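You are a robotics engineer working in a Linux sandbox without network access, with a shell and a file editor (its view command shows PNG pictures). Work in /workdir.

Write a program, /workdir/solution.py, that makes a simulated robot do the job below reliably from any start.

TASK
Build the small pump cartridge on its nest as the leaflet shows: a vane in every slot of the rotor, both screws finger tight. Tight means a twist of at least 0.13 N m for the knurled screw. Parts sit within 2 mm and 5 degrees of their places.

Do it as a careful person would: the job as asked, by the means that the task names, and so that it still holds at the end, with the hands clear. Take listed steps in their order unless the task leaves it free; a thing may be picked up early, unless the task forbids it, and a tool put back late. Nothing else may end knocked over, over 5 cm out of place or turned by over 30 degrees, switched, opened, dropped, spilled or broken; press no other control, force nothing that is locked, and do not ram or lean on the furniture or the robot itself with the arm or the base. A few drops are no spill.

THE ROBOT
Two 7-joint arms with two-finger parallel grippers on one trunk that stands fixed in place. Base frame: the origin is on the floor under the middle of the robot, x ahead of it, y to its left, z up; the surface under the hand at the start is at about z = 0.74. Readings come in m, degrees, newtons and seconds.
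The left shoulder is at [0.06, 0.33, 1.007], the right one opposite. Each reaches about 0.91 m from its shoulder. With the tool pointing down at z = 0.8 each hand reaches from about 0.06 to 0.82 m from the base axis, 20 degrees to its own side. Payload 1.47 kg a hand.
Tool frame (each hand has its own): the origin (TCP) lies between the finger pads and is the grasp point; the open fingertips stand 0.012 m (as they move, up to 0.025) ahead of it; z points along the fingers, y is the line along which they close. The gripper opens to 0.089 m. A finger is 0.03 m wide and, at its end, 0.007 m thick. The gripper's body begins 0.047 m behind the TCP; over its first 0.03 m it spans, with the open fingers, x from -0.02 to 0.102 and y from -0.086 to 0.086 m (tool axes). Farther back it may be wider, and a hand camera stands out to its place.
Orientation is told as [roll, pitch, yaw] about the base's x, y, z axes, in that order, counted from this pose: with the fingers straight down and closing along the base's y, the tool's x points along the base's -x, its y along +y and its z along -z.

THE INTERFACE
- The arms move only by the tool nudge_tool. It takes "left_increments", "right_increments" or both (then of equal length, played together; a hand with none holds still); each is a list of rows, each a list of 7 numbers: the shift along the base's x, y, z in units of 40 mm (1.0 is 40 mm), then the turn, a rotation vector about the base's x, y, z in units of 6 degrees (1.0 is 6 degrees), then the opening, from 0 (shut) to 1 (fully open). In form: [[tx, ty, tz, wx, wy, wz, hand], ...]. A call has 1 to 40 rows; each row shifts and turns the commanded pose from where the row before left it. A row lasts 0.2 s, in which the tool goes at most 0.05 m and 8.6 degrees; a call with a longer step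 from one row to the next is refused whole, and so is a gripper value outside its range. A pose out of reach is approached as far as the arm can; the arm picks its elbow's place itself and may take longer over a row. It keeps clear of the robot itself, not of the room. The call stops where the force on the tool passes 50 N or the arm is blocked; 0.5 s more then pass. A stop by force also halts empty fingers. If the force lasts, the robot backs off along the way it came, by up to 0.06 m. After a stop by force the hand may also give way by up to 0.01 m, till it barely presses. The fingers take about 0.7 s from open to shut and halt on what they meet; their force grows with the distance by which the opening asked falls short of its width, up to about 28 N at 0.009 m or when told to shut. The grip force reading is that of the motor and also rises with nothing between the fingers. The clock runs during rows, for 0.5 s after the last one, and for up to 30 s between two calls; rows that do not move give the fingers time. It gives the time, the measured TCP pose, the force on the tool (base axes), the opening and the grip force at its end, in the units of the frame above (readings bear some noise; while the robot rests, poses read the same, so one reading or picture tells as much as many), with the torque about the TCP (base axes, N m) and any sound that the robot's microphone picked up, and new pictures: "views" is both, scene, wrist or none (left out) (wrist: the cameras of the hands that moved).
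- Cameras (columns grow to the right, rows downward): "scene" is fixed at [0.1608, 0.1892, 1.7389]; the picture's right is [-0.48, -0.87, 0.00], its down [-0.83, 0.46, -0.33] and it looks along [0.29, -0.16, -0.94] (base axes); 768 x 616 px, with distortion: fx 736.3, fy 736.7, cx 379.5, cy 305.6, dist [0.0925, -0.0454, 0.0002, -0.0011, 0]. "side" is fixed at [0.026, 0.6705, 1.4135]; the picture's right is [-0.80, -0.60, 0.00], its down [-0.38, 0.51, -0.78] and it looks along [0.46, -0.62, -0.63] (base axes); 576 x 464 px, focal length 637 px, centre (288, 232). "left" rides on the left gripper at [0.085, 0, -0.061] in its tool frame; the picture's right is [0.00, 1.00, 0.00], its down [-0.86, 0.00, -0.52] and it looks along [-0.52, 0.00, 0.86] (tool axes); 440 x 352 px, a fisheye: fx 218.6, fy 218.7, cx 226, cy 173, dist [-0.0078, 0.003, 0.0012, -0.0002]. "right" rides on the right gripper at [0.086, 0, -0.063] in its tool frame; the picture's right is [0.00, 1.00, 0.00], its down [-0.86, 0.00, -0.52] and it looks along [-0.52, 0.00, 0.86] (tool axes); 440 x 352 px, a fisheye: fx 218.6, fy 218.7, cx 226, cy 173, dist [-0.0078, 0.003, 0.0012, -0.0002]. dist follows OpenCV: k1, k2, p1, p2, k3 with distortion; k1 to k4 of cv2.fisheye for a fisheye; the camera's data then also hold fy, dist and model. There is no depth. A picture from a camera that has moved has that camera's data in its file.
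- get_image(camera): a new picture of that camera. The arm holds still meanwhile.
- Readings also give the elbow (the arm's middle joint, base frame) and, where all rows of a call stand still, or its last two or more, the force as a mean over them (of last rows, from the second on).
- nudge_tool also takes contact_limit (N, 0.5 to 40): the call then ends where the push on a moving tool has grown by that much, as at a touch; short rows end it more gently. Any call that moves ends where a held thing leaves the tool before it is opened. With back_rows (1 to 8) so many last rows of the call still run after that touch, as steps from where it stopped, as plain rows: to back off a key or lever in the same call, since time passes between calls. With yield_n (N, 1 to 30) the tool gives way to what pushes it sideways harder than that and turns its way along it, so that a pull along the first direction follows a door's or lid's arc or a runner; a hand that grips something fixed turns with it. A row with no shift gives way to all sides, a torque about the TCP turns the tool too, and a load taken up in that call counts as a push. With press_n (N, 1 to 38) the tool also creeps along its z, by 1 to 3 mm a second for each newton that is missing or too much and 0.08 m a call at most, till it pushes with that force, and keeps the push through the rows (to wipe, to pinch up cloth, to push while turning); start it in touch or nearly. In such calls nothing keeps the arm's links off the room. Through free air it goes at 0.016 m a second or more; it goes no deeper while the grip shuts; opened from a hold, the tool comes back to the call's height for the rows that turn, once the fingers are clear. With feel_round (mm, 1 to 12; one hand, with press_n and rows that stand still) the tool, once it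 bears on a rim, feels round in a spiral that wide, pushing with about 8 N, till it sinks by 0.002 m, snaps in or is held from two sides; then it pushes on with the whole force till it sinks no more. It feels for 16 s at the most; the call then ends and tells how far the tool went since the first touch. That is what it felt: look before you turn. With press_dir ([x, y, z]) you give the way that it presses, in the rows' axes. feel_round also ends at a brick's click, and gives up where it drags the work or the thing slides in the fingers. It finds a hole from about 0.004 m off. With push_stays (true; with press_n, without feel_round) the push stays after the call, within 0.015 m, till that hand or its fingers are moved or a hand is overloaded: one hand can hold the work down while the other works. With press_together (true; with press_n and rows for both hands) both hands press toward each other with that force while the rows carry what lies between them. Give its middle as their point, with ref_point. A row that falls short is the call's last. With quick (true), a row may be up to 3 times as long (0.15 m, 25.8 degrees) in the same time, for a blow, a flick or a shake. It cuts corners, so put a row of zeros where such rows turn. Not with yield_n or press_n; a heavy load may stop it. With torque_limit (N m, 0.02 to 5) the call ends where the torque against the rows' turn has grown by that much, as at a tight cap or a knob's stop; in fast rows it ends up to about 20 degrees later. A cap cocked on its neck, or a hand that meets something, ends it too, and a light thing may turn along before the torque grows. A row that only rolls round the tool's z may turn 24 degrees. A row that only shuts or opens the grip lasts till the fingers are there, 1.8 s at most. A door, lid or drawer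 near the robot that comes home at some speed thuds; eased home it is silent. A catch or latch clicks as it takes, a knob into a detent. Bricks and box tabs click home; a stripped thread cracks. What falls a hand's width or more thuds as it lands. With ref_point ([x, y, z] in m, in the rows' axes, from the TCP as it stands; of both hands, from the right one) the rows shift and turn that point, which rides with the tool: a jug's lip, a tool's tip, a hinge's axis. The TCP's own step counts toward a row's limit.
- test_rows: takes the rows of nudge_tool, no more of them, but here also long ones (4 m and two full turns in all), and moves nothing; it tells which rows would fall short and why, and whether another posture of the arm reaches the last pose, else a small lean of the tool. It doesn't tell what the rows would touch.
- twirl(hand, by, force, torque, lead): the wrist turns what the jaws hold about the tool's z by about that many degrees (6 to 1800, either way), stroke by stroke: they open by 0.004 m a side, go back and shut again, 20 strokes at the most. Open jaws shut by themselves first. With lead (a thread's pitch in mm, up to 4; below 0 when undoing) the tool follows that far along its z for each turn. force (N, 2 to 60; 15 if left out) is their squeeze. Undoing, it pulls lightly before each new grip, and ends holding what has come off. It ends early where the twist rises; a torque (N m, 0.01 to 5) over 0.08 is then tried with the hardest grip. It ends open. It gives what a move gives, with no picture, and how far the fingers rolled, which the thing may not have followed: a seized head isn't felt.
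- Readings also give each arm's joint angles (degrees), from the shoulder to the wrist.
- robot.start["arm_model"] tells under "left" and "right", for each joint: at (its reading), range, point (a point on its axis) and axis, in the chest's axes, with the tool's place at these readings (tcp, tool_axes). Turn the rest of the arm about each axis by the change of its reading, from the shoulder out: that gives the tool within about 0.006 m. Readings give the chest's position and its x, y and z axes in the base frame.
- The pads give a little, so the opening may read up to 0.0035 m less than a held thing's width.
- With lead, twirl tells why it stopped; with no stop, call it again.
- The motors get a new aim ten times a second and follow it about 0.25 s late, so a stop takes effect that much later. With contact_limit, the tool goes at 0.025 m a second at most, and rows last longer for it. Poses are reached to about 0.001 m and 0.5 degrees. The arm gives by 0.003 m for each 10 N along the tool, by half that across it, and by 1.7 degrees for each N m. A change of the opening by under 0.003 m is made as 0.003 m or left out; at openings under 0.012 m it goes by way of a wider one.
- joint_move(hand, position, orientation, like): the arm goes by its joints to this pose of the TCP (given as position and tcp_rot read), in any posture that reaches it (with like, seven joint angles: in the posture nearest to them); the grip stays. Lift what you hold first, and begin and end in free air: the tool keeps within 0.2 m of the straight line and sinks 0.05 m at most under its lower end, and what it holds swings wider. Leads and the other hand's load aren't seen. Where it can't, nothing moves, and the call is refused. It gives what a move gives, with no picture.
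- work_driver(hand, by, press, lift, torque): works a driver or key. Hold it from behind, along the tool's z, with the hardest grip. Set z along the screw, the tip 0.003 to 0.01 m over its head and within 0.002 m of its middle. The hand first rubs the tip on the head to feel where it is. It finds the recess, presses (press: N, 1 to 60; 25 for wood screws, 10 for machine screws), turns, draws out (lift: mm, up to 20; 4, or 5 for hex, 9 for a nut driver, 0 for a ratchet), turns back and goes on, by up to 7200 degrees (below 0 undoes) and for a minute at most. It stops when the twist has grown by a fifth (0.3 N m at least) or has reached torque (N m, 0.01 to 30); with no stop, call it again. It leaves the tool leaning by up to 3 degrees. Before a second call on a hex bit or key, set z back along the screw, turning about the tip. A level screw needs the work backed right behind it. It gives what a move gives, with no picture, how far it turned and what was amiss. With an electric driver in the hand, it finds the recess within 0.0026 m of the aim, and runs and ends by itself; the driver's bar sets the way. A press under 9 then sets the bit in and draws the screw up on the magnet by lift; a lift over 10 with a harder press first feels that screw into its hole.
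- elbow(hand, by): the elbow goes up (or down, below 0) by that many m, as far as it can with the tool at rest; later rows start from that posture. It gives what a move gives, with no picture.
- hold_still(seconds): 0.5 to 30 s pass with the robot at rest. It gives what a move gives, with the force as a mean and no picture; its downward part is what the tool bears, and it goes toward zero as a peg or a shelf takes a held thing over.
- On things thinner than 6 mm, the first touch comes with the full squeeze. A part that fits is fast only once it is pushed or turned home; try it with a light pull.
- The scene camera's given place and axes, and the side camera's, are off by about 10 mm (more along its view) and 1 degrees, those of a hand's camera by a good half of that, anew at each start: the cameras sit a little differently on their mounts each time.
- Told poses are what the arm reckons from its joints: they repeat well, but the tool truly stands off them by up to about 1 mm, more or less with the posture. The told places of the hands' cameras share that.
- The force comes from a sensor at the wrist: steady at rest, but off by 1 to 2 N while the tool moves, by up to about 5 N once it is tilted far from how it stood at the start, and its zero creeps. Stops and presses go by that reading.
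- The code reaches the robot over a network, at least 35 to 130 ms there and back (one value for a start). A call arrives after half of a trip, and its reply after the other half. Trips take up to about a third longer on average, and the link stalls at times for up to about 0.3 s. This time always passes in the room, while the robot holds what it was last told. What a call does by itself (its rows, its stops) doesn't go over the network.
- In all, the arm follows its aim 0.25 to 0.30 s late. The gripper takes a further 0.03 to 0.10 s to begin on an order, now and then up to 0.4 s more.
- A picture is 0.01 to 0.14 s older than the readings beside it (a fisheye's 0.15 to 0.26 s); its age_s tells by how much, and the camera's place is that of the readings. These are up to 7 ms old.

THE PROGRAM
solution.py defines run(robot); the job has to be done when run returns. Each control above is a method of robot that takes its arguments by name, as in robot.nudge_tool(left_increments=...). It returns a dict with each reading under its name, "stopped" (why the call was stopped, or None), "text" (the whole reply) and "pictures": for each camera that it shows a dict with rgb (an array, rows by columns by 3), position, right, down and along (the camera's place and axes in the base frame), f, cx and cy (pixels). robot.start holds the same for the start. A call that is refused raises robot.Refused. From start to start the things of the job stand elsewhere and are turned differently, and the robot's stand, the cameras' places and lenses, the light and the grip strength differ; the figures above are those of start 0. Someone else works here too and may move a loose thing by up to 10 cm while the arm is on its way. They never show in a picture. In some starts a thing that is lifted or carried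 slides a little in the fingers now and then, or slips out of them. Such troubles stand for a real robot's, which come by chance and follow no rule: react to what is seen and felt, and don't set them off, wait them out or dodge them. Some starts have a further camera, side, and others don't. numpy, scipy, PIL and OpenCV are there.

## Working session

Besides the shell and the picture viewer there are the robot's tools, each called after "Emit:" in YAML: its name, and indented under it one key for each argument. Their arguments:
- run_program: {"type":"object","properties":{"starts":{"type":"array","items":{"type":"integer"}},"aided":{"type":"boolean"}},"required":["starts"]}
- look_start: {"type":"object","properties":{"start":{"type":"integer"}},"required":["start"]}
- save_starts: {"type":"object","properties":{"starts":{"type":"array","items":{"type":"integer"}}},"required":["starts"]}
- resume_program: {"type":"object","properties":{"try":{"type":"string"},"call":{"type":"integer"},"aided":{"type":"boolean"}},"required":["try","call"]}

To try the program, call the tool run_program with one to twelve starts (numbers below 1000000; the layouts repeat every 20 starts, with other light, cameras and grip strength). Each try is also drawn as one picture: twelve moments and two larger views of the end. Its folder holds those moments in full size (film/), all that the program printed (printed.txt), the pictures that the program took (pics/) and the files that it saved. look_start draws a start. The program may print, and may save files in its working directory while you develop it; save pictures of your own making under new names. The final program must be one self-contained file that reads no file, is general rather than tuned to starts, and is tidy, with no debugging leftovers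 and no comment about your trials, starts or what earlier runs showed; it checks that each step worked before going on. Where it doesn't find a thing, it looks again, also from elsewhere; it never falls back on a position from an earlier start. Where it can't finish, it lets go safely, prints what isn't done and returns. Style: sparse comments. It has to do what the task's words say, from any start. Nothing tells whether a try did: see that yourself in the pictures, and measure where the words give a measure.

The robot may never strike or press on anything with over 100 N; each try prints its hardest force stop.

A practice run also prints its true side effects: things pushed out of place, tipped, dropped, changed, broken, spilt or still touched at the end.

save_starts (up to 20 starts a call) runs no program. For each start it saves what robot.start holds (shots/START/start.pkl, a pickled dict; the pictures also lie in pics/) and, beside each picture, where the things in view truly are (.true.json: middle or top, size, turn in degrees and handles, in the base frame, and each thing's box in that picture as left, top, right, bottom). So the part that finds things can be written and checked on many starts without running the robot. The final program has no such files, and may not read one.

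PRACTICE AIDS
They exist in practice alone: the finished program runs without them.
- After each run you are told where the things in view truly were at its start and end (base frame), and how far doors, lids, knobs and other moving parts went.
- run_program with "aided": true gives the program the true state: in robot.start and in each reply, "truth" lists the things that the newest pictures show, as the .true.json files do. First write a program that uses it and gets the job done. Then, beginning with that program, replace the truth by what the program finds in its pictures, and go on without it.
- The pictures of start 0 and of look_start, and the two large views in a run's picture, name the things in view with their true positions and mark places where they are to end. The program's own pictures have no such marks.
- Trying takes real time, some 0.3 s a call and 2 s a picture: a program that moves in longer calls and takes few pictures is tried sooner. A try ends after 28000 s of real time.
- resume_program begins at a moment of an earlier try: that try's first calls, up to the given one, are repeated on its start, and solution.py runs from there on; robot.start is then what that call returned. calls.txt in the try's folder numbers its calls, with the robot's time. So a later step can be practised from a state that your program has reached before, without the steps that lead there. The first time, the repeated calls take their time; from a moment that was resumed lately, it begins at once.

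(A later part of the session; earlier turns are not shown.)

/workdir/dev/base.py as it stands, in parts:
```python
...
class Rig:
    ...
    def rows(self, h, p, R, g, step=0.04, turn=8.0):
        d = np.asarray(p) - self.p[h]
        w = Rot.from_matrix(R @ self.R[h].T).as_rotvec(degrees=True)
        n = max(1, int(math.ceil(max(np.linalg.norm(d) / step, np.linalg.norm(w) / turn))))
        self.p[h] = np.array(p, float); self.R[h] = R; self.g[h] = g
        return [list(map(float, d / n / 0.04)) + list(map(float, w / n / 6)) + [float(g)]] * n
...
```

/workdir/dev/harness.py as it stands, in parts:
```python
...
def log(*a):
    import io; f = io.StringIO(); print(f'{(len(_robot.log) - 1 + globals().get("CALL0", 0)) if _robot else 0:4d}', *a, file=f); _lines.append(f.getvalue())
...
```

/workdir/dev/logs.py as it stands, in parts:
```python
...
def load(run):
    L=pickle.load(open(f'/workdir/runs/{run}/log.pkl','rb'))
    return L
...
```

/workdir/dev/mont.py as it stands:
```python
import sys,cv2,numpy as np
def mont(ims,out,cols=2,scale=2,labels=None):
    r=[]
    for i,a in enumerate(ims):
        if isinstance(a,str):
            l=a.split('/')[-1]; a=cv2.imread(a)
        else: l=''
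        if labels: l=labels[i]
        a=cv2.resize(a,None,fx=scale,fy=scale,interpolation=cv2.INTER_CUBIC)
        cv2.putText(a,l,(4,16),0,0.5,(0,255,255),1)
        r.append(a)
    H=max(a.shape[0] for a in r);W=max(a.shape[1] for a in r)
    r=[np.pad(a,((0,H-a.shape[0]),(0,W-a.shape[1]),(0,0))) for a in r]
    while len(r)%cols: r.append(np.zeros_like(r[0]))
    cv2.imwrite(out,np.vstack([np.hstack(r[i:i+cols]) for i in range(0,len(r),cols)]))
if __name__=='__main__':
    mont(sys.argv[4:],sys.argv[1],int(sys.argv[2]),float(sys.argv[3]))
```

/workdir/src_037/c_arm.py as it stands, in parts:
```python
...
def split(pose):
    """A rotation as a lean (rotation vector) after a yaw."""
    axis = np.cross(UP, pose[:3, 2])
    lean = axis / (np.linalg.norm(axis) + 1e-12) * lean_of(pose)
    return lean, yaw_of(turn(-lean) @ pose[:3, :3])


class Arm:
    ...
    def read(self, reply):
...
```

Emit:
run_program:
  starts: [74,75,76,77,78,79,80,81,83,84,85,73]
  aided: true

```text
start 74: the program ran to its end; ended at 743 s after 383 calls; force stops 0; side effects: none; picture: runs/045_start74/film.png
truly, at the start (base frame, m): outlet plate middle [0.729, -0.009, 0.75], turned -14.0 degrees; small cam ring middle [0.653, 0.215, 0.752], turned -75.0 degrees; slotted rotor middle [0.537, -0.064, 0.752], turned 9.0 degrees; small vane middle [0.511, -0.234, 0.757], turned 12.0 degrees; small vane middle [0.519, -0.267, 0.757], turned 12.0 degrees; small vane middle [0.526, -0.3, 0.757], turned 12.0 degrees; small vane middle [0.533, -0.333, 0.757], turned 12.0 degrees; small vane middle [0.541, -0.367, 0.757], turned 12.0 degrees; small vane middle [0.55, -0.225, 0.757], turned 12.0 degrees; small vane middle [0.558, -0.258, 0.757], turned 12.0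 degrees; small vane middle [0.565, -0.292, 0.757], turned 12.0 degrees; small vane middle [0.572, -0.325, 0.757], turned 12.0 degrees; small vane middle [0.58, -0.358, 0.757], turned 12.0 degrees; inlet cover middle [0.608, 0.091, 0.753], turned -55.0 degrees; short dowel middle [0.734, -0.184, 0.771], turned -120.0 degrees; short dowel middle [0.713, -0.218, 0.771], turned -120.0 degrees
truly, at the end (base frame, m): outlet plate middle [0.65, -0.051, 0.77], turned -90.0 degrees; small cam ring middle [0.65, -0.051, 0.792], turned -89.0 degrees; slotted rotor middle [0.65, -0.051, 0.792], turned 17.0 degrees; small vane middle [0.637, -0.068, 0.792], turned 53.0 degrees; small vane middle [0.65, -0.072, 0.792], turned 89.0 degrees; small vane middle [0.65, -0.029, 0.792], turned 89.0 degrees; small vane middle [0.638, -0.033, 0.792], turned 125.0 degrees; small vane middle [0.662, -0.068, 0.792], turned 125.0 degrees; small vane middle [0.67, -0.044, 0.792], turned 18.0 degrees; small vane middle [0.63, -0.044, 0.792], turned -19.0 degrees; small vane middle [0.67, -0.057, 0.792], turned -19.0 degrees; small vane middle [0.63, -0.057, 0.792], turned 17.0 degrees; small vane middle [0.663, -0.033, 0.792], turned 53.0 degrees; inlet cover middle [0.608, 0.091, 0.753], turned -55.0 degrees; short dowel middle [0.686, -0.05, 0.797], turned 180.0 degrees; short dowel middle [0.615, -0.051, 0.798], turned 0.0 degrees
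 real 925 cpu 73

start 75: the program ran to its end; ended at 484 s after 195 calls; force stops 0; side effects: none; picture: runs/045_start75/film.png
truly, at the start (base frame, m): outlet plate middle [0.501, 0.146, 0.75], turned 93.0 degrees; small cam ring middle [0.726, 0.446, 0.752], turned -166.0 degrees; slotted rotor middle [0.623, 0.267, 0.752], turned -54.0 degrees; small vane middle [0.536, 0.03, 0.757], turned -7.0 degrees; small vane middle [0.532, -0.003, 0.757], turned -7.0 degrees; small vane middle [0.528, -0.037, 0.757], turned -7.0 degrees; small vane middle [0.523, -0.071, 0.757], turned -7.0 degrees; small vane middle [0.519, -0.105, 0.757], turned -7.0 degrees; small vane middle [0.576, 0.025, 0.757], turned -7.0 degrees; small vane middle [0.572, -0.008, 0.757], turned -7.0 degrees; small vane middle [0.567, -0.042, 0.757], turned -7.0 degrees; small vane middle [0.563, -0.076, 0.757], turned -7.0 degrees; small vane middle [0.559, -0.11, 0.757], turned -7.0 degrees; inlet cover middle [0.739, 0.205, 0.753], turned -60.0 degrees; short dowel middle [0.756, -0.036, 0.771], turned -124.0 degrees; short dowel middle [0.733, -0.069, 0.771], turned -124.0 degrees
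truly, at the end (base frame, m): outlet plate middle [0.65, 0.099, 0.77], turned 91.0 degrees; small cam ring middle [0.821, 0.416, 0.752], turned -171.0 degrees; slotted rotor middle [0.623, 0.267, 0.752], turned -54.0 degrees; small vane middle [0.536, 0.03, 0.757], turned -7.0 degrees; small vane middle [0.532, -0.003, 0.757], turned -7.0 degrees; small vane middle [0.528, -0.037, 0.757], turned -7.0 degrees; small vane middle [0.523, -0.071, 0.757], turned -7.0 degrees; small vane middle [0.519, -0.105, 0.757], turned -7.0 degrees; small vane middle [0.576, 0.025, 0.757], turned -7.0 degrees; small vane middle [0.572, -0.008, 0.757], turned -7.0 degrees; small vane middle [0.567, -0.042, 0.757], turned -7.0 degrees; small vane middle [0.563, -0.076, 0.757], turned -7.0 degrees; small vane middle [0.559, -0.11, 0.757], turned -7.0 degrees; inlet cover middle [0.739, 0.205, 0.753], turned -60.0 degrees; short dowel middle [0.614, 0.099, 0.797], turned -151.0 degrees; short dowel middle [0.685, 0.1, 0.797], turned -119.0 degrees
                                 ~~~~~~~^^^^^^^^
  File "solution.py", line 1611, in build
    self.advance(part)
    ~~~~~~~~~~~~^^^^^^
  File "solution.py", line 1941, in g
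    return f(self, *a, **k)
  File "solution.py", line 1557, in advance
    arm, seat = self.pick(part)
                ~~~~~~~~~^^^^^^
  File "solution.py", line 1369, in pick
    arm, grasp, seat = self.plan(part)
                       ~~~~~~~~~^^^^^^
  File "solution.py", line 1356, in plan
    raise Cramped(f"no hand can bring the {part.name} to its place")
<run_path>.Cramped: no hand can bring the ring to its place

  53 TROUBLE the pin tray is not to be seen
  87 STOP refused it found no way there; nothing moved
 real 697 cpu 131

start 76: the program ran to its end; ended at 818 s after 409 calls; force stops 0; side effects: none; picture: runs/045_start76/film.png
truly, at the start (base frame, m): outlet plate middle [0.436, 0.164, 0.75], turned 51.0 degrees; small cam ring middle [0.45, 0.049, 0.752], turned 2.0 degrees; slotted rotor middle [0.424, 0.275, 0.752], turned -84.0 degrees; small vane middle [0.484, -0.054, 0.757], turned -4.0 degrees; small vane middle [0.482, -0.088, 0.757], turned -4.0 degrees; small vane middle [0.48, -0.122, 0.757], turned -4.0 degrees; small vane middle [0.477, -0.156, 0.757], turned -4.0 degrees; small vane middle [0.475, -0.19, 0.757], turned -4.0 degrees; small vane middle [0.524, -0.057, 0.757], turned -4.0 degrees; small vane middle [0.522, -0.091, 0.757], turned -4.0 degrees; small vane middle [0.519, -0.125, 0.757], turned -4.0 degrees; small vane middle [0.517, -0.159, 0.757], turned -4.0 degrees; small vane middle [0.515, -0.193, 0.757], turned -4.0 degrees; inlet cover middle [0.587, 0.246, 0.753], turned -90.0 degrees; short dowel middle [0.653, -0.105, 0.771], turned -82.0 degrees; short dowel middle [0.659, -0.144, 0.771], turned -82.0 degrees
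truly, at the end (base frame, m): outlet plate middle [0.55, 0.05, 0.77], turned 90.0 degrees; small cam ring middle [0.55, 0.05, 0.792], turned -89.0 degrees; slotted rotor middle [0.55, 0.05, 0.792], turned -91.0 degrees; small vane middle [0.571, 0.043, 0.792], turned -19.0 degrees; small vane middle [0.537, 0.033, 0.792], turned 53.0 degrees; small vane middle [0.571, 0.057, 0.792], turned 18.0 degrees; small vane middle [0.53, 0.057, 0.792], turned -19.0 degrees; small vane middle [0.529, 0.044, 0.792], turned 17.0 degrees; small vane middle [0.563, 0.032, 0.792], turned -55.0 degrees; small vane middle [0.55, 0.029, 0.792], turned 90.0 degrees; small vane middle [0.538, 0.067, 0.792], turned -55.0 degrees; small vane middle [0.55, 0.071, 0.792], turned 89.0 degrees; small vane middle [0.563, 0.068, 0.792], turned 53.0 degrees; inlet cover middle [0.587, 0.246, 0.753], turned -90.0 degrees; short dowel middle [0.515, 0.05, 0.797], turned -30.0 degrees; short dowel middle [0.586, 0.05, 0.797], turned -14.0 degrees
 252    STOP stopped in row 6 (left hand): the held thing left the tool; the commanded pose is now the measure
 252 TROUBLE the vane slipped out of the fingers
 real 998 cpu 102

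start 77: the program ran to its end; ended at 710 s after 376 calls; force stops 0; side effects: none; picture: runs/045_start77/film.png
truly, at the start (base frame, m): outlet plate middle [0.592, 0.197, 0.75], turned -92.0 degrees; small cam ring middle [0.431, 0.191, 0.752], turned -119.0 degrees; slotted rotor middle [0.656, 0.068, 0.752], turned 57.0 degrees; small vane middle [0.462, -0.042, 0.757], turned -12.0 degrees; small vane middle [0.455, -0.076, 0.757], turned -12.0 degrees; small vane middle [0.448, -0.109, 0.757], turned -12.0 degrees; small vane middle [0.441, -0.142, 0.757], turned -12.0 degrees; small vane middle [0.433, -0.175, 0.757], turned -12.0 degrees; small vane middle [0.501, -0.051, 0.757], turned -12.0 degrees; small vane middle [0.494, -0.084, 0.757], turned -12.0 degrees; small vane middle [0.487, -0.117, 0.757], turned -12.0 degrees; small vane middle [0.48, -0.15, 0.757], turned -12.0 degrees; small vane middle [0.472, -0.184, 0.757], turned -12.0 degrees; inlet cover middle [0.554, 0.38, 0.753], turned 161.0 degrees; short dowel middle [0.593, -0.091, 0.771], turned -101.0 degrees; short dowel middle [0.585, -0.13, 0.771], turned -101.0 degrees
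truly, at the end (base frame, m): outlet plate middle [0.55, 0.099, 0.77], turned -90.0 degrees; small cam ring middle [0.55, 0.1, 0.792], turned -90.0 degrees; slotted rotor middle [0.55, 0.1, 0.792], turned 53.0 degrees; small vane middle [0.535, 0.08, 0.792], turned 54.0 degrees; small vane middle [0.571, 0.093, 0.792], turned -19.0 degrees; small vane middle [0.53, 0.107, 0.792], turned -18.0 degrees; small vane middle [0.529, 0.094, 0.792], turned 18.0 degrees; small vane middle [0.571, 0.107, 0.792], turned 17.0 degrees; small vane middle [0.537, 0.118, 0.792], turned -54.0 degrees; small vane middle [0.562, 0.082, 0.792], turned -54.0 degrees; small vane middle [0.55, 0.078, 0.792], turned 90.0 degrees; small vane middle [0.55, 0.121, 0.792], turned 90.0 degrees; small vane middle [0.563, 0.118, 0.792], turned 54.0 degrees; inlet cover middle [0.554, 0.38, 0.753], turned 161.0 degrees; short dowel middle [0.515, 0.1, 0.798], turned -30.0 degrees; short dowel middle [0.586, 0.1, 0.798], turned 1.0 degrees
 real 896 cpu 73

start 78: the program ran to its end; ended at 1165 s after 555 calls; force stops 0; side effects: none; picture: runs/045_start78/film.png
truly, at the start (base frame, m): outlet plate middle [0.433, -0.031, 0.75], turned 14.0 degrees; small cam ring middle [0.657, 0.296, 0.752], turned -53.0 degrees; slotted rotor middle [0.648, 0.135, 0.752], turned -57.0 degrees; small vane middle [0.431, -0.16, 0.757], turned -9.0 degrees; small vane middle [0.426, -0.193, 0.757], turned -9.0 degrees; small vane middle [0.42, -0.227, 0.757], turned -9.0 degrees; small vane middle [0.415, -0.26, 0.757], turned -9.0 degrees; small vane middle [0.41, -0.294, 0.757], turned -9.0 degrees; small vane middle [0.471, -0.166, 0.757], turned -9.0 degrees; small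 vane middle [0.465, -0.199, 0.757], turned -9.0 degrees; small vane middle [0.46, -0.233, 0.757], turned -9.0 degrees; small vane middle [0.454, -0.267, 0.757], turned -9.0 degrees; small vane middle [0.449, -0.3, 0.757], turned -9.0 degrees; inlet cover middle [0.512, 0.116, 0.753], turned 85.0 degrees; short dowel middle [0.646, -0.026, 0.771], turned -80.0 degrees; short dowel middle [0.654, -0.066, 0.771], turned -80.0 degrees
truly, at the end (base frame, m): outlet plate middle [0.55, -0.001, 0.77], turned 89.0 degrees; small cam ring middle [0.55, 0.0, 0.792], turned -92.0 degrees; slotted rotor middle [0.55, 0.0, 0.792], turned -89.0 degrees; small vane middle [0.563, 0.018, 0.792], turned 55.0 degrees; small vane middle [0.53, 0.006, 0.792], turned 163.0 degrees; small vane middle [0.529, -0.007, 0.792], turned 18.0 degrees; small vane middle [0.571, -0.007, 0.792], turned -19.0 degrees; small vane middle [0.57, 0.007, 0.792], turned 19.0 degrees; small vane middle [0.537, 0.017, 0.792], turned -53.0 degrees; small vane middle [0.563, -0.018, 0.792], turned -54.0 degrees; small vane middle [0.55, -0.022, 0.792], turned 90.0 degrees; small vane middle [0.537, -0.017, 0.792], turned 54.0 degrees; small vane middle [0.55, 0.021, 0.792], turned 91.0 degrees; inlet cover middle [0.512, 0.116, 0.753], turned 85.0 degrees; short dowel middle [0.586, -0.001, 0.797], turned -2.0 degrees; short dowel middle [0.515, 0.001, 0.798], turned -2.0 degrees
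he measure
 145 TROUBLE the ring slipped out of the fingers
 243    STOP stopped in row 5 (left hand): the held thing left the tool; the commanded pose is now the measure
 243 TROUBLE the vane slipped out of the fingers
 311    STOP stopped in row 7 (left hand): the held thing left the tool; the commanded pose is now the measure
 311 TROUBLE the vane slipped out of the fingers
 344    STOP stopped in row 7 (right hand): the held thing left the tool; the commanded pose is now the measur
 344 TROUBLE the vane slipped out of the fingers
 419    STOP stopped in row 11 (right hand): the held thing left the tool; the commanded pose is now the measu
 419 TROUBLE the vane slipped out of the fingers
 real 1293 cpu 179

start 79: the program ran to its end; ended at 716 s after 360 calls; force stops 0; side effects: none; picture: runs/045_start79/film.png
truly, at the start (base frame, m): outlet plate middle [0.36, 0.062, 0.75], turned 85.0 degrees; small cam ring middle [0.381, 0.211, 0.752], turned 34.0 degrees; slotted rotor middle [0.553, 0.187, 0.752], turned 29.0 degrees; small vane middle [0.453, -0.111, 0.757], turned 0.0 degrees; small vane middle [0.453, -0.145, 0.757], turned 0.0 degrees; small vane middle [0.453, -0.179, 0.757], turned 0.0 degrees; small vane middle [0.454, -0.213, 0.757], turned 0.0 degrees; small vane middle [0.454, -0.247, 0.757], turned 0.0 degrees; small vane middle [0.493, -0.111, 0.757], turned 0.0 degrees; small vane middle [0.493, -0.145, 0.757], turned 0.0 degrees; small vane middle [0.493, -0.179, 0.757], turned 0.0 degrees; small vane middle [0.494, -0.213, 0.757], turned 0.0 degrees; small vane middle [0.494, -0.247, 0.757], turned 0.0 degrees; inlet cover middle [0.584, 0.304, 0.753], turned -94.0 degrees; short dowel middle [0.595,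 0.001, 0.771], turned -108.0 degrees; short dowel middle [0.583, -0.037, 0.771], turned -108.0 degrees
truly, at the end (base frame, m): outlet plate middle [0.5, 0.05, 0.77], turned 91.0 degrees; small cam ring middle [0.5, 0.05, 0.792], turned 91.0 degrees; slotted rotor middle [0.5, 0.05, 0.792], turned 18.0 degrees; small vane middle [0.487, 0.032, 0.792], turned 53.0 degrees; small vane middle [0.5, 0.073, 0.792], turned 90.0 degrees; small vane middle [0.487, 0.067, 0.792], turned -54.0 degrees; small vane middle [0.5, 0.028, 0.792], turned 89.0 degrees; small vane middle [0.512, 0.032, 0.792], turned -55.0 degrees; small vane middle [0.523, 0.057, 0.792], turned 20.0 degrees; small vane middle [0.479, 0.043, 0.792], turned 18.0 degrees; small vane middle [0.521, 0.043, 0.792], turned -19.0 degrees; small vane middle [0.48, 0.057, 0.792], turned -19.0 degrees; small vane middle [0.513, 0.067, 0.792], turned 54.0 degrees; inlet cover middle [0.584, 0.304, 0.753], turned -94.0 degrees; short dowel middle [0.535, 0.05, 0.798], turned -150.0 degrees; short dowel middle [0.464, 0.049, 0.797], turned -176.0 degrees
 real 903 cpu 73

start 80: the program ran to its end; ended at 709 s after 375 calls; force stops 0; side effects: none; picture: runs/045_start80/film.png
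truly, at the start (base frame, m): outlet plate middle [0.439, 0.147, 0.75], turned -46.0 degrees; small cam ring middle [0.578, 0.389, 0.752], turned 142.0 degrees; slotted rotor middle [0.582, -0.06, 0.752], turned 71.0 degrees; small vane middle [0.412, -0.025, 0.757], turned -28.0 degrees; small vane middle [0.396, -0.055, 0.757], turned -28.0 degrees; small vane middle [0.38, -0.085, 0.757], turned -28.0 degrees; small vane middle [0.364, -0.115, 0.757], turned -28.0 degrees; small vane middle [0.348, -0.145, 0.757], turned -28.0 degrees; small vane middle [0.447, -0.044, 0.757], turned -28.0 degrees; small vane middle [0.431, -0.074, 0.757], turned -28.0 degrees; small vane middle [0.415, -0.104, 0.757], turned -28.0 degrees; small vane middle [0.399, -0.134, 0.757], turned -28.0 degrees; small vane middle [0.383, -0.164, 0.757], turned -28.0 degrees; inlet cover middle [0.587, 0.235, 0.753], turned -130.0 degrees; short dowel middle [0.531, -0.146, 0.771], turned -76.0 degrees; short dowel middle [0.541, -0.185, 0.771], turned -76.0 degrees
truly, at the end (base frame, m): outlet plate middle [0.5, 0.05, 0.77], turned -90.0 degrees; small cam ring middle [0.5, 0.05, 0.792], turned 90.0 degrees; slotted rotor middle [0.5, 0.05, 0.792], turned 90.0 degrees; small vane middle [0.513, 0.067, 0.792], turned 54.0 degrees; small vane middle [0.478, 0.057, 0.792], turned -18.0 degrees; small vane middle [0.521, 0.043, 0.792], turned -18.0 degrees; small vane middle [0.521, 0.056, 0.792], turned 18.0 degrees; small vane middle [0.48, 0.043, 0.792], turned 17.0 degrees; small vane middle [0.512, 0.032, 0.792], turned -54.0 degrees; small vane middle [0.5, 0.027, 0.792], turned -90.0 degrees; small vane middle [0.488, 0.067, 0.792], turned -54.0 degrees; small vane middle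 [0.5, 0.072, 0.792], turned -91.0 degrees; small vane middle [0.487, 0.033, 0.792], turned 53.0 degrees; inlet cover middle [0.587, 0.235, 0.753], turned -130.0 degrees; short dowel middle [0.464, 0.05, 0.798], turned -27.0 degrees; short dowel middle [0.535, 0.05, 0.798], turned 1.0 degrees
 real 915 cpu 73

start 81: the program ran to its end; ended at 722 s after 391 calls; force stops 0; side effects: none; picture: runs/045_start81/film.png
truly, at the start (base frame, m): outlet plate middle [0.603, -0.002, 0.75], turned 171.0 degrees; small cam ring middle [0.373, -0.066, 0.752], turned -1.0 degrees; slotted rotor middle [0.563, 0.124, 0.752], turned -102.0 degrees; small vane middle [0.391, -0.155, 0.757], turned -13.0 degrees; small vane middle [0.384, -0.188, 0.757], turned -13.0 degrees; small vane middle [0.376, -0.221, 0.757], turned -13.0 degrees; small vane middle [0.369, -0.254, 0.757], turned -13.0 degrees; small vane middle [0.361, -0.287, 0.757], turned -13.0 degrees; small vane middle [0.43, -0.163, 0.757], turned -13.0 degrees; small vane middle [0.423, -0.197, 0.757], turned -13.0 degrees; small vane middle [0.415, -0.23, 0.757], turned -13.0 degrees; small vane middle [0.408, -0.263, 0.757], turned -13.0 degrees; small vane middle [0.4, -0.296, 0.757], turned -13.0 degrees; inlet cover middle [0.458, 0.204, 0.753], turned 93.0 degrees; short dowel middle [0.601, -0.104, 0.771], turned -115.0 degrees; short dowel middle [0.584, -0.14, 0.771], turned -115.0 degrees
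truly, at the end (base frame, m): outlet plate middle [0.5, 0.0, 0.77], turned -89.0 degrees; small cam ring middle [0.5, 0.0, 0.792], turned -89.0 degrees; slotted rotor middle [0.5, 0.0, 0.792], turned -90.0 degrees; small vane middle [0.487, -0.017, 0.792], turned 54.0 degrees; small vane middle [0.48, 0.007, 0.792], turned -18.0 degrees; small vane middle [0.48, -0.006, 0.792], turned 18.0 degrees; small vane middle [0.52, 0.007, 0.792], turned 18.0 degrees; small vane middle [0.521, -0.006, 0.792], turned -18.0 degrees; small vane middle [0.513, -0.017, 0.792], turned -54.0 degrees; small vane middle [0.5, -0.022, 0.792], turned 90.0 degrees; small vane middle [0.487, 0.018, 0.792], turned -54.0 degrees; small vane middle [0.5, 0.023, 0.792], turned 90.0 degrees; small vane middle [0.512, 0.017, 0.792], turned 55.0 degrees; inlet cover middle [0.458, 0.204, 0.753], turned 93.0 degrees; short dowel middle [0.535, 0.0, 0.797], turned -179.0 degrees; short dowel middle [0.465, -0.001, 0.797], turned 1.0 degrees
 real 876 cpu 74

start 83: the program ran to its end; ended at 752 s after 382 calls; force stops 0; side effects: none; picture: runs/045_start83/film.png
truly, at the start (base frame, m): outlet plate middle [0.453, 0.114, 0.75], turned -148.0 degrees; small cam ring middle [0.672, 0.435, 0.752], turned -93.0 degrees; slotted rotor middle [0.67, -0.104, 0.752], turned 150.0 degrees; small vane middle [0.39, -0.036, 0.757], turned 11.0 degrees; small vane middle [0.397, -0.069, 0.757], turned 11.0 degrees; small vane middle [0.403, -0.103, 0.757], turned 11.0 degrees; small vane middle [0.409, -0.136, 0.757], turned 11.0 degrees; small vane middle [0.416, -0.169, 0.757], turned 11.0 degrees; small vane middle [0.429, -0.028, 0.757], turned 11.0 degrees; small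 vane middle [0.436, -0.062, 0.757], turned 11.0 degrees; small vane middle [0.442, -0.095, 0.757], turned 11.0 degrees; small vane middle [0.449, -0.129, 0.757], turned 11.0 degrees; small vane middle [0.455, -0.162, 0.757], turned 11.0 degrees; inlet cover middle [0.645, 0.153, 0.753], turned 31.0 degrees; short dowel middle [0.544, -0.096, 0.771], turned -79.0 degrees; short dowel middle [0.551, -0.136, 0.771], turned -79.0 degrees
truly, at the end (base frame, m): outlet plate middle [0.55, 0.099, 0.77], turned -90.0 degrees; small cam ring middle [0.55, 0.1, 0.792], turned -89.0 degrees; slotted rotor middle [0.55, 0.099, 0.792], turned 161.0 degrees; small vane middle [0.563, 0.117, 0.792], turned 55.0 degrees; small vane middle [0.55, 0.122, 0.792], turned 90.0 degrees; small vane middle [0.55, 0.078, 0.792], turned 89.0 degrees; small vane middle [0.563, 0.081, 0.792], turned -55.0 degrees; small vane middle [0.537, 0.117, 0.792], turned -55.0 degrees; small vane middle [0.57, 0.106, 0.792], turned 17.0 degrees; small vane middle [0.53, 0.093, 0.792], turned 18.0 degrees; small vane middle [0.571, 0.093, 0.792], turned -19.0 degrees; small vane middle [0.53, 0.106, 0.792], turned -19.0 degrees; small vane middle [0.537, 0.082, 0.792], turned 53.0 degrees; inlet cover middle [0.645, 0.153, 0.753], turned 31.0 degrees; short dowel middle [0.515, 0.099, 0.797], turned -30.0 degrees; short dowel middle [0.586, 0.1, 0.798], turned 1.0 degrees
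 135    STOP stopped in row 5 (left hand): the held thing left the tool; the commanded pose is now the measure
 135 TROUBLE the ring slipped out of the fingers
 171 STOP refused it found no way there; nothing moved
 real 969 cpu 99

start 84: the program ran to its end; ended at 703 s after 366 calls; force stops 0; side effects: none; picture: runs/045_start84/film.png
truly, at the start (base frame, m): outlet plate middle [0.676, 0.41, 0.75], turned -60.0 degrees; small cam ring middle [0.535, 0.366, 0.752], turned 56.0 degrees; slotted rotor middle [0.501, 0.093, 0.752], turned 118.0 degrees; small vane middle [0.576, -0.108, 0.757], turned -27.0 degrees; small vane middle [0.561, -0.138, 0.757], turned -27.0 degrees; small vane middle [0.545, -0.169, 0.757], turned -27.0 degrees; small vane middle [0.53, -0.199, 0.757], turned -27.0 degrees; small vane middle [0.514, -0.229, 0.757], turned -27.0 degrees; small vane middle [0.612, -0.126, 0.757], turned -27.0 degrees; small vane middle [0.596, -0.157, 0.757], turned -27.0 degrees; small vane middle [0.581, -0.187, 0.757], turned -27.0 degrees; small vane middle [0.565, -0.217, 0.757], turned -27.0 degrees; small vane middle [0.55, -0.247, 0.757], turned -27.0 degrees; inlet cover middle [0.523, 0.2, 0.753], turned -85.0 degrees; short dowel middle [0.711, 0.001, 0.771], turned -103.0 degrees; short dowel middle [0.702, -0.038, 0.771], turned -103.0 degrees
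truly, at the end (base frame, m): outlet plate middle [0.6, 0.05, 0.77], turned -89.0 degrees; small cam ring middle [0.601, 0.05, 0.792], turned 91.0 degrees; slotted rotor middle [0.6, 0.05, 0.792], turned 126.0 degrees; small vane middle [0.613, 0.067, 0.792], turned 55.0 degrees; small vane middle [0.622, 0.043, 0.792], turned -18.0 degrees; small vane middle [0.58, 0.056, 0.792], turned -18.0 degrees; small vane middle [0.58, 0.043, 0.792], turned 18.0 degrees; small vane middle [0.621, 0.056, 0.792], turned 17.0 degrees; small vane middle [0.587, 0.067, 0.792], turned -54.0 degrees; small vane middle [0.612, 0.032, 0.792], turned -54.0 degrees; small vane middle [0.6, 0.028, 0.792], turned -90.0 degrees; small vane middle [0.587, 0.032, 0.792], turned 54.0 degrees; small vane middle [0.6, 0.071, 0.792], turned -90.0 degrees; inlet cover middle [0.523, 0.2, 0.753], turned -85.0 degrees; short dowel middle [0.565, 0.049, 0.797], turned -93.0 degrees; short dowel middle [0.636, 0.051, 0.798], turned 1.0 degrees
 real 871 cpu 72

start 85: the program ran to its end; ended at 707 s after 376 calls; force stops 0; side effects: none; picture: runs/045_start85/film.png
truly, at the start (base frame, m): outlet plate middle [0.587, 0.167, 0.75], turned -97.0 degrees; small cam ring middle [0.516, 0.385, 0.752], turned -107.0 degrees; slotted rotor middle [0.759, 0.097, 0.752], turned 96.0 degrees; small vane middle [0.561, -0.038, 0.757], turned -18.0 degrees; small vane middle [0.55, -0.07, 0.757], turned -18.0 degrees; small vane middle [0.54, -0.103, 0.757], turned -18.0 degrees; small vane middle [0.53, -0.135, 0.757], turned -18.0 degrees; small vane middle [0.52, -0.167, 0.757], turned -18.0 degrees; small vane middle [0.599, -0.05, 0.757], turned -18.0 degrees;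 small vane middle [0.589, -0.082, 0.757], turned -18.0 degrees; small vane middle [0.578, -0.115, 0.757], turned -18.0 degrees; small vane middle [0.568, -0.147, 0.757], turned -18.0 degrees; small vane middle [0.558, -0.18, 0.757], turned -18.0 degrees; inlet cover middle [0.687, 0.323, 0.753], turned -50.0 degrees; short dowel middle [0.683, -0.057, 0.771], turned -62.0 degrees; short dowel middle [0.702, -0.093, 0.771], turned -62.0 degrees
truly, at the end (base frame, m): outlet plate middle [0.65, 0.05, 0.77], turned -90.0 degrees; small cam ring middle [0.65, 0.05, 0.792], turned -90.0 degrees; slotted rotor middle [0.65, 0.05, 0.792], turned 90.0 degrees; small vane middle [0.663, 0.068, 0.792], turned 54.0 degrees; small vane middle [0.63, 0.056, 0.792], turned -18.0 degrees; small vane middle [0.671, 0.043, 0.792], turned -19.0 degrees; small vane middle [0.63, 0.043, 0.792], turned 18.0 degrees; small vane middle [0.671, 0.057, 0.792], turned 19.0 degrees; small vane middle [0.637, 0.067, 0.792], turned -54.0 degrees; small vane middle [0.663, 0.032, 0.792], turned -54.0 degrees; small vane middle [0.65, 0.027, 0.792], turned -90.0 degrees; small vane middle [0.637, 0.033, 0.792], turned 54.0 degrees; small vane middle [0.65, 0.072, 0.792], turned 90.0 degrees; inlet cover middle [0.687, 0.323, 0.753], turned -50.0 degrees; short dowel middle [0.614, 0.05, 0.797], turned -30.0 degrees; short dowel middle [0.686, 0.05, 0.797], turned 6.0 degrees
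 real 877 cpu 74

start 73: the program ran to its end; ended at 935 s after 465 calls; force stops 0; side effects: none; picture: runs/045_start73/film.png
truly, at the start (base frame, m): outlet plate middle [0.445, 0.118, 0.75], turned 126.0 degrees; small cam ring middle [0.416, 0.269, 0.752], turned -20.0 degrees; slotted rotor middle [0.584, 0.05, 0.752], turned -26.0 degrees; small vane middle [0.39, -0.092, 0.757], turned 17.0 degrees; small vane middle [0.4, -0.124, 0.757], turned 17.0 degrees; small vane middle [0.41, -0.157, 0.757], turned 17.0 degrees; small vane middle [0.421, -0.189, 0.757], turned 17.0 degrees; small vane middle [0.431, -0.222, 0.757], turned 17.0 degrees; small vane middle [0.428, -0.08, 0.757], turned 17.0 degrees; small vane middle [0.439, -0.112, 0.757], turned 17.0 degrees; small vane middle [0.449, -0.145, 0.757], turned 17.0 degrees; small vane middle [0.459, -0.177, 0.757], turned 17.0 degrees; small vane middle [0.469, -0.21, 0.757], turned 17.0 degrees; inlet cover middle [0.566, 0.313, 0.753], turned 79.0 degrees; short dowel middle [0.547, -0.155, 0.771], turned -68.0 degrees; short dowel middle [0.562, -0.192, 0.771], turned -68.0 degrees
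truly, at the end (base frame, m): outlet plate middle [0.5, 0.0, 0.77], turned 90.0 degrees; small cam ring middle [0.5, 0.0, 0.792], turned -90.0 degrees; slotted rotor middle [0.499, 0.0, 0.792], turned -18.0 degrees; small vane middle [0.512, 0.018, 0.792], turned 54.0 degrees; small vane middle [0.5, 0.021, 0.792], turned 90.0 degrees; small vane middle [0.499, -0.022, 0.792], turned 89.0 degrees; small vane middle [0.513, -0.018, 0.792], turned -55.0 degrees; small vane middle [0.487, 0.017, 0.792], turned 126.0 degrees; small vane middle [0.52, 0.007, 0.792], turned 18.0 degrees; small vane middle [0.52, -0.006, 0.792], turned -18.0 degrees; small vane middle [0.479, -0.007, 0.792], turned 18.0 degrees; small vane middle [0.479, 0.007, 0.792], turned -18.0 degrees; small vane middle [0.487, -0.017, 0.792], turned -127.0 degrees; inlet cover middle [0.566, 0.313, 0.753], turned 79.0 degrees; short dowel middle [0.465, 0.0, 0.797], turned -30.0 degrees; short dowel middle [0.536, 0.0, 0.797], turned 0.0 degrees
 264    STOP stopped in row 7 (right hand): the held thing left the tool; the commanded pose is now the measur
 264 TROUBLE the vane slipped out of the fingers
 280    STOP stopped in row 16 (right hand): the held thing left the tool; the commanded pose is now the measu
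 280 TROUBLE the vane slipped out of the fingers
 299    STOP stopped in row 5 (right hand): the held thing left the tool; the commanded pose is now the measur
 299 TROUBLE the vane slipped out of the fingers
 316    STOP stopped in row 4 (right hand): the held thing left the tool; the commanded pose is now the measur
 316 TROUBLE the vane slipped out of the fingers
 real 1072 cpu 120
```

```bash
cd /workdir/dev; python3 vr2.py 045 | cut -c1-200 | head -3; python3 - <<'P'
import pickle,numpy as np
o=pickle.load(open('vr2.pkl','rb')); rows=[]
for x in o:
    L=open(f"../runs/{x['run']}/log.txt").read().splitlines()
    off=[l.split() for l in L if 'root off' in l and x['i']-5<=int(l.split()[0])<x['i']]
    if off: rows.append((x['lean'],float(off[-1][3]),len(off),x['r0'],x['r1'],x['dir'],x['tilt']))
r=np.array(rows); np.set_printoptions(suppress=True,precision=2,linewidth=170)
for name,s in (('out',r[(r[:,0]>0.5)&(r[:,0]<3)]),('in',r[(r[:,0]<-0.5)&(r[:,0]>-3)]),('other',r[(abs(r[:,0])<=0.5)|(abs(r[:,0])>=3)])):
    print(name,len(s),'gap',s[:,1].mean().round(2),'r0',s[:,3].mean().round(2),'r1',s[:,4].mean().round(2),'max',s[:,4].max(initial=0).round(1)); print(' d',np.sort(s[:,4]-s[:,3]).round(1)); print(' tilt',s[:,6])
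P
```

```text
110
root False 44 r0 [20.81 21.4  22.2 ] r1 [ 0 27 15  0  1  1  0] d [ 0  1  9 26  6  1  0  1]
{'run': '045_start73', 'i': 384.0, 'dir': 53.0, 'r0': 21.4, 'r1': 21.4, 'tilt': 179.0, 'z': 15.0, 'f': -0.2, 'ft': 1.1, 'root': 0.0, 'off': 0.1, 'camout': 0.0, 'lean': 0.9, 'stop': 0.0}
out 45 gap 0.87 r0 21.64 r1 21.45 max 23.1
 d [-1.9 -1.  -1.  -1.  -1.  -0.9 -0.9 -0.9 -0.9 -0.8 -0.8 -0.6 -0.6 -0.6 -0.6 -0.3 -0.3 -0.   0.   0.   0.   0.   0.   0.   0.   0.   0.   0.   0.   0.   0.   0.   0.
  0.   0.   0.   0.   0.   0.   0.8  0.8  1.   1.   1.3  1.3]
 tilt [  1.   1. 179.   1.   1.   1.   1.   1.   2.   1. 178.   2.   1.   1.   1.   1.   1.   1.   1.   1.   1.   1.   1.   1.   1.   1.   1.   1.   1.   1.   1.   1.   1.
   1.   1.   1.   1.   1.   1.   1.   1.   2.   1.   1.   2.]
in 26 gap 0.85 r0 21.27 r1 21.78 max 25.0
 d [0.  0.  0.  0.  0.  0.  0.  0.  0.  0.  0.  0.  0.  0.  0.  0.  0.  0.3 0.8 0.9 1.  1.  1.  2.  2.2 4.2]
 tilt [1. 1. 1. 1. 1. 1. 1. 1. 1. 1. 1. 1. 1. 1. 1. 1. 1. 1. 1. 1. 1. 1. 1. 1. 1. 1.]
other 0 gap nan r0 nan r1 nan max 0.0
 d []
 tilt []<stdin>:9: RuntimeWarning: Mean of empty slice.
numpy/_core/_methods.py:144: RuntimeWarning: invalid value encountered in scalar divide
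  ret = ret.dtype.type(ret / rcount)
```

```bash
cd /workdir; cut -c1-200 runs/045_start75/log.txt | grep -v "measure\|over \|down \|seated\|truth\|File\|~~\|\^\^" | head -70; cat dev/lib.py | head -30; cat dev/logs.py
```

```text
   1 swing left [-56. -25.  -1. 136.  -0.  69. -56.] 0.5
   2 swing right [-56. -25.  -1. 136.  -0.  69. -56.] 0.5
   3 swing left [-11.   0.   5. 121.   0.  59. -90.] 0.4
  12 swing left [-56. -25.  -1. 136.  -0.  70. -56.] 2.0
  13 swing right [ 31.  15.   2. 102.  -0.  63. -90.] 0.9
  21 nest 0.95 [643.77  99.25 751.59   0.6    0.54  89.29]
  22 swing right [36. 48. -0. 53.  0. 79. -0.] 0.4
  36 mount [ 0.58 -2.14 -4.41 -0.55 -0.02 -0.77] nest [649.96 100.3   90.12] 0.8 [0.31 0.18 0.19 0.02 0.02 0.03]
  38 swing right [-56. -25.  -0. 136.  -0.  70. -56.] 0.6
  39 swing left [21. 28.  0. 86. -0. 67.  0.] 1.7
  53 mount [-3.39 -7.04 10.81 -0.24 -0.1  -0.71] nest [649.47  99.64  89.72] 0.85 [0.09 0.11 0.14 0.03 0.02 0.02]
  53 survey ring 0.75 [726.44 445.21  13.72] other 0.41
  53 survey vane tray 0.68 [547.34 -39.39 172.95] other 0.44
  53 survey plate 0.68 [500.47 145.57  93.04] other 0.48
  53 survey rotor 0.62 [622.95 266.    17.69] other 0.18
  53 TROUBLE the pin tray is not to be seen
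  62 swing left [-56. -25.  -1. 136.  -0.  70. -57.] 1.0
  63 swing right [ 28.  26.   2.  87.  -1.  67. -89.] 1.2
  71 nest 0.88 [648.72  99.24 740.05   0.09   0.01  89.58]
  72 swing right [36. 48. -0. 52.  0. 80.  0.] 0.4
  86 mount [-0.11  0.09 -0.09  0.03  0.04 -0.02] nest [649.87 100.27  90.13] 0.79 [0.3  0.17 0.11 0.02 0.03 0.02]
  87 STOP refused it found no way there; nothing moved
  89 swing left [21. 28. -0. 86. -0. 67.  0.] 1.4
 103 mount [-0.08 -0.04  0.05 -0.02  0.01  0.05] nest [649.38  99.49  89.63] 0.84 [0.08 0.1  0.17 0.03 0.02 0.02]
 103 survey rotor 0.74 [622.82 266.39  17.79] other 0.18
 103 survey ring 0.72 [726.07 444.67  13.63] other 0.4
 103 survey vane tray 0.7 [547.37 -39.72 172.95] other 0.45
 103 survey pin tray 0.67 [721.63 -84.56  55.98] other 0.42
 103 survey plate 0.63 [500.82 145.88  93.17] other 0.46
 103 pin tray ends 167.69733 40.894386
 103 # AREA [[501.0, -85.0], [738.0, 445.0]]
 103 # advance plate t None
 103 plan plate ('left', 5.0, 'w', 83, 'lean', 0, 0, 'room', 20.0, 8.7, 'wind', 56, 51, 'nest', [649.0, 99.0])
 105 locate plate [0.75, 0.17, 0.17] [0.71, 0.14, 0.1] [-0.54 -0.2  -0.21]
 109 grip 83.8 [ 0.  -0.4 -0.1] [ 0.07  0.01 -0.49  0.1   0.    0.03]
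 111 held plate 0.74 [ 0.    0.07 -0.06 -0.11  0.    0.1 ] y 0.05
 113 held plate 0.7 [ 0.   -0.12 -0.05  0.   -0.04  0.08] y -0.07
 122 # advance dowel t None
 124 swing left [-56. -25.  -1. 135.  -0.  70. -56.] 1.4
 125 swing right [20. 42.  0. 63. -0. 75.  0.] 1.1
 127 locate pin tray [0.88] [0.94] [ 0.38  0.14 -0.28]
 127 plan dowel ('right', 20.1, 'w', 6, 'lean', 12, 12, 'room', 11.6, 12.0, 'wind', 167, 208, 'plate', [615.0, 100.0])
 132 grip 6.1 [-0.3  0.1  0.5] [ 0.37  0.47 -0.29 -0.06  0.   -0.17]
 137    push [0.73 0.03 3.9 ] [-0.2  0.   0.6] [-0.08  0.   -0.03]
 138    push [0.55 0.33 3.9 ] [-0.1  0.1  0.7] [-0.05  0.02 -0.02]
 139    push [0.67 0.22 3.9 ] [0.2 0.  0.6] [-0.05  0.02 -0.03]
 139 gauge -0.06161261063925849
 142    push [0.02 0.25 3.86] [-2.5 -2.1  5.9] [-0.1   0.1  -0.02]
 143    push [0.22 0.3  3.66] [-2.  -1.   5.4] [-0.06  0.07 -0.01]
 144    push [0.36 0.32 3.56] [-2.2 -1.1  5.4] [-0.07  0.08 -0.02]
 149    push [ 0.43 -0.31  3.56] [-0.1  0.   1.4] [-0.07  0.03 -0.03]
 150    push [0.94 0.29 3.96] [0.  0.  1.3] [-0.06  0.03 -0.03]
 151    push [0.54 0.49 3.76] [ 0.1 -0.2  0.9] [-0.04  0.02 -0.01]
 151 gauge -0.2578122661451516
 154    push [ 0.02 -0.01  3.42] [-2.1 -1.3  4.3] [-0.11  0.07 -0.03]
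 155    push [0.27 0.15 3.42] [-2.  -1.4  4.3] [-0.12  0.1  -0.03]
 156    push [ 0.21 -0.08  3.02] [-1.5 -0.5  4. ] [-0.09  0.05 -0.03]
 157 felt [ 1.12  0.61 -0.14 -0.03] [-0.1  0.5  1.1]
 161 # advance dowel t None
 161 plan dowel ('right', 26.4, 'w', 6, 'lean', 12, 12, 'room', 7.8, 4.4, 'wind', 325, 334, 'plate', [685.0, 100.0])
 166 grip 6.1 [-0.3  0.1  0.5] [-1.13  0.07 -0.84  0.14 -0.2  -0.3 ]
 171    push [-0.22 -0.26  4.1 ] [ 0.3 -0.5  0.6] [-0.05 -0.02 -0.01]
 172    push [-0.16 -0.1   4.1 ] [ 0.3 -0.6  0.6] [-0.01 -0.04 -0.01]
 173    push [-0.3  -0.13  4.1 ] [ 0.2 -0.8  0.7] [-0.03  0.   -0.01]
 173 gauge 0.14367322777832214
 180    push [-0.01  0.45  2.96] [1.5 0.9 3.8] [ 0.02 -0.09 -0.02]
 181    push [-0.09  0.24  2.96] [1.7 1.2 3.4] [ 0.01 -0.09 -0.03]
 187 # advance ring t None
 187 plan ring ('left', 25.2, 'w', 83, 'lean', 6, 6, 'room', 3.1, 6.8, 'wind', 334, 262, 'nest', [650.0, 100.0])
 189 swing right [-56. -25.  -1. 136.  -0.  70. -57.] 0.3
import glob,pickle,json,time,sys
log=lambda *a: None
exec(compile(''.join(open(f).read() for f in sorted(glob.glob('/workdir/src/[a-y]_*.py'))),'src','exec'))
from mont import mont
def truth(i):
    th={}
    for f in sorted(glob.glob(f'/workdir/shots/{i}/pics/*.true.json')):
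        for t in json.load(open(f))['things']: th[(t['name'],tuple(t['centre']))]=t
    out={}
    for t in th.values(): out.setdefault(t['name'].split()[-1],[]).append(np.r_[np.array(t['centre'])*1000,t['yaw']])
    return out
from lib import *
np.set_printoptions(suppress=True, linewidth=200, precision=2)
def load(run):
    L=pickle.load(open(f'/workdir/runs/{run}/log.pkl','rb'))
    return L
def pic(rep,c):
    p=dict(rep['pictures'][c]); p['rgb']=cv2.imdecode(np.frombuffer(p['rgb'],np.uint8),1); return p
def pose_of(rep,side):
    return frame(1000*np.array(rep[side+'_position']),Rotation.from_euler('xyz',rep[side+'_tcp_rot'],degrees=True).as_matrix())
import re
def mounts(run,L):
    out={}; nests={}
    for line in open(next(f for f in (f'/workdir/runs/{run}/log.txt',f'/workdir/runs/{run}/printed.txt') if glob.glob(f))):
        m=re.match(r'\s*(\d+) mount \[(.*?)\] nest \[(.*?)\]',line)
        if m:
            side=L[int(m[1])][1]['camera']; x=np.array(m[2].split(),float)
            out[side]=inverse(pose_of(L[0][2],side))@View(pic(L[0][2],side)).told@twist(x); n=np.array(m[3].split(),float); nests[side]=flat(n[0],n[1],TABLE,n[2])
    return out,nests
def view_at(L,i,M):
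    side=L[i][1]['camera']; j=i
    while side+'_position' not in L[j][2]: j-=1
    h=pose_of(L[j][2],side); v=View(pic(L[i][2],side),h@M[side]); v.hand=h; v.side=side; v.width=1000*L[j][2][side+'_gripper_width']; v.reply=L[j][2]
    for box in hand_boxes(v.width): v.mask(apply(h,block(*box)),1)
    v.mask(apply(h,block((-40,40),(-50,50),(46,55),(2,5,2))))
    return v
def draw(v,shape,pose,scale=3,colour=(0,255,0),im=None):
    if im is None: im=cv2.resize(np.clip(v.rgb[...,::-1],0,255).astype(np.uint8),None,fx=scale,fy=scale,interpolation=cv2.INTER_CUBIC)
    e=shape.seen_from(apply(inverse(pose),v.pose[:3,3])); p=v.project(apply(pose,e[:,:3])); p=p[v.shows(p)]
    for q in (p+0.5)*scale-0.5: cv2.circle(im,(int(round(q[0])),int(round(q[1]))),1,colour,-1)
    return im
import io
def restore(blob):
    class U(pickle.Unpickler):
        def persistent_load(s, i):
            return None if i in('robot','reply') else KINDS[i[5:]] if i.startswith('kind:') else globals()[i[6:]]
    return U(io.BytesIO(blob)).load()
def states(run): return pickle.load(open(f'/workdir/runs/{run}/states.pkl','rb'))
```

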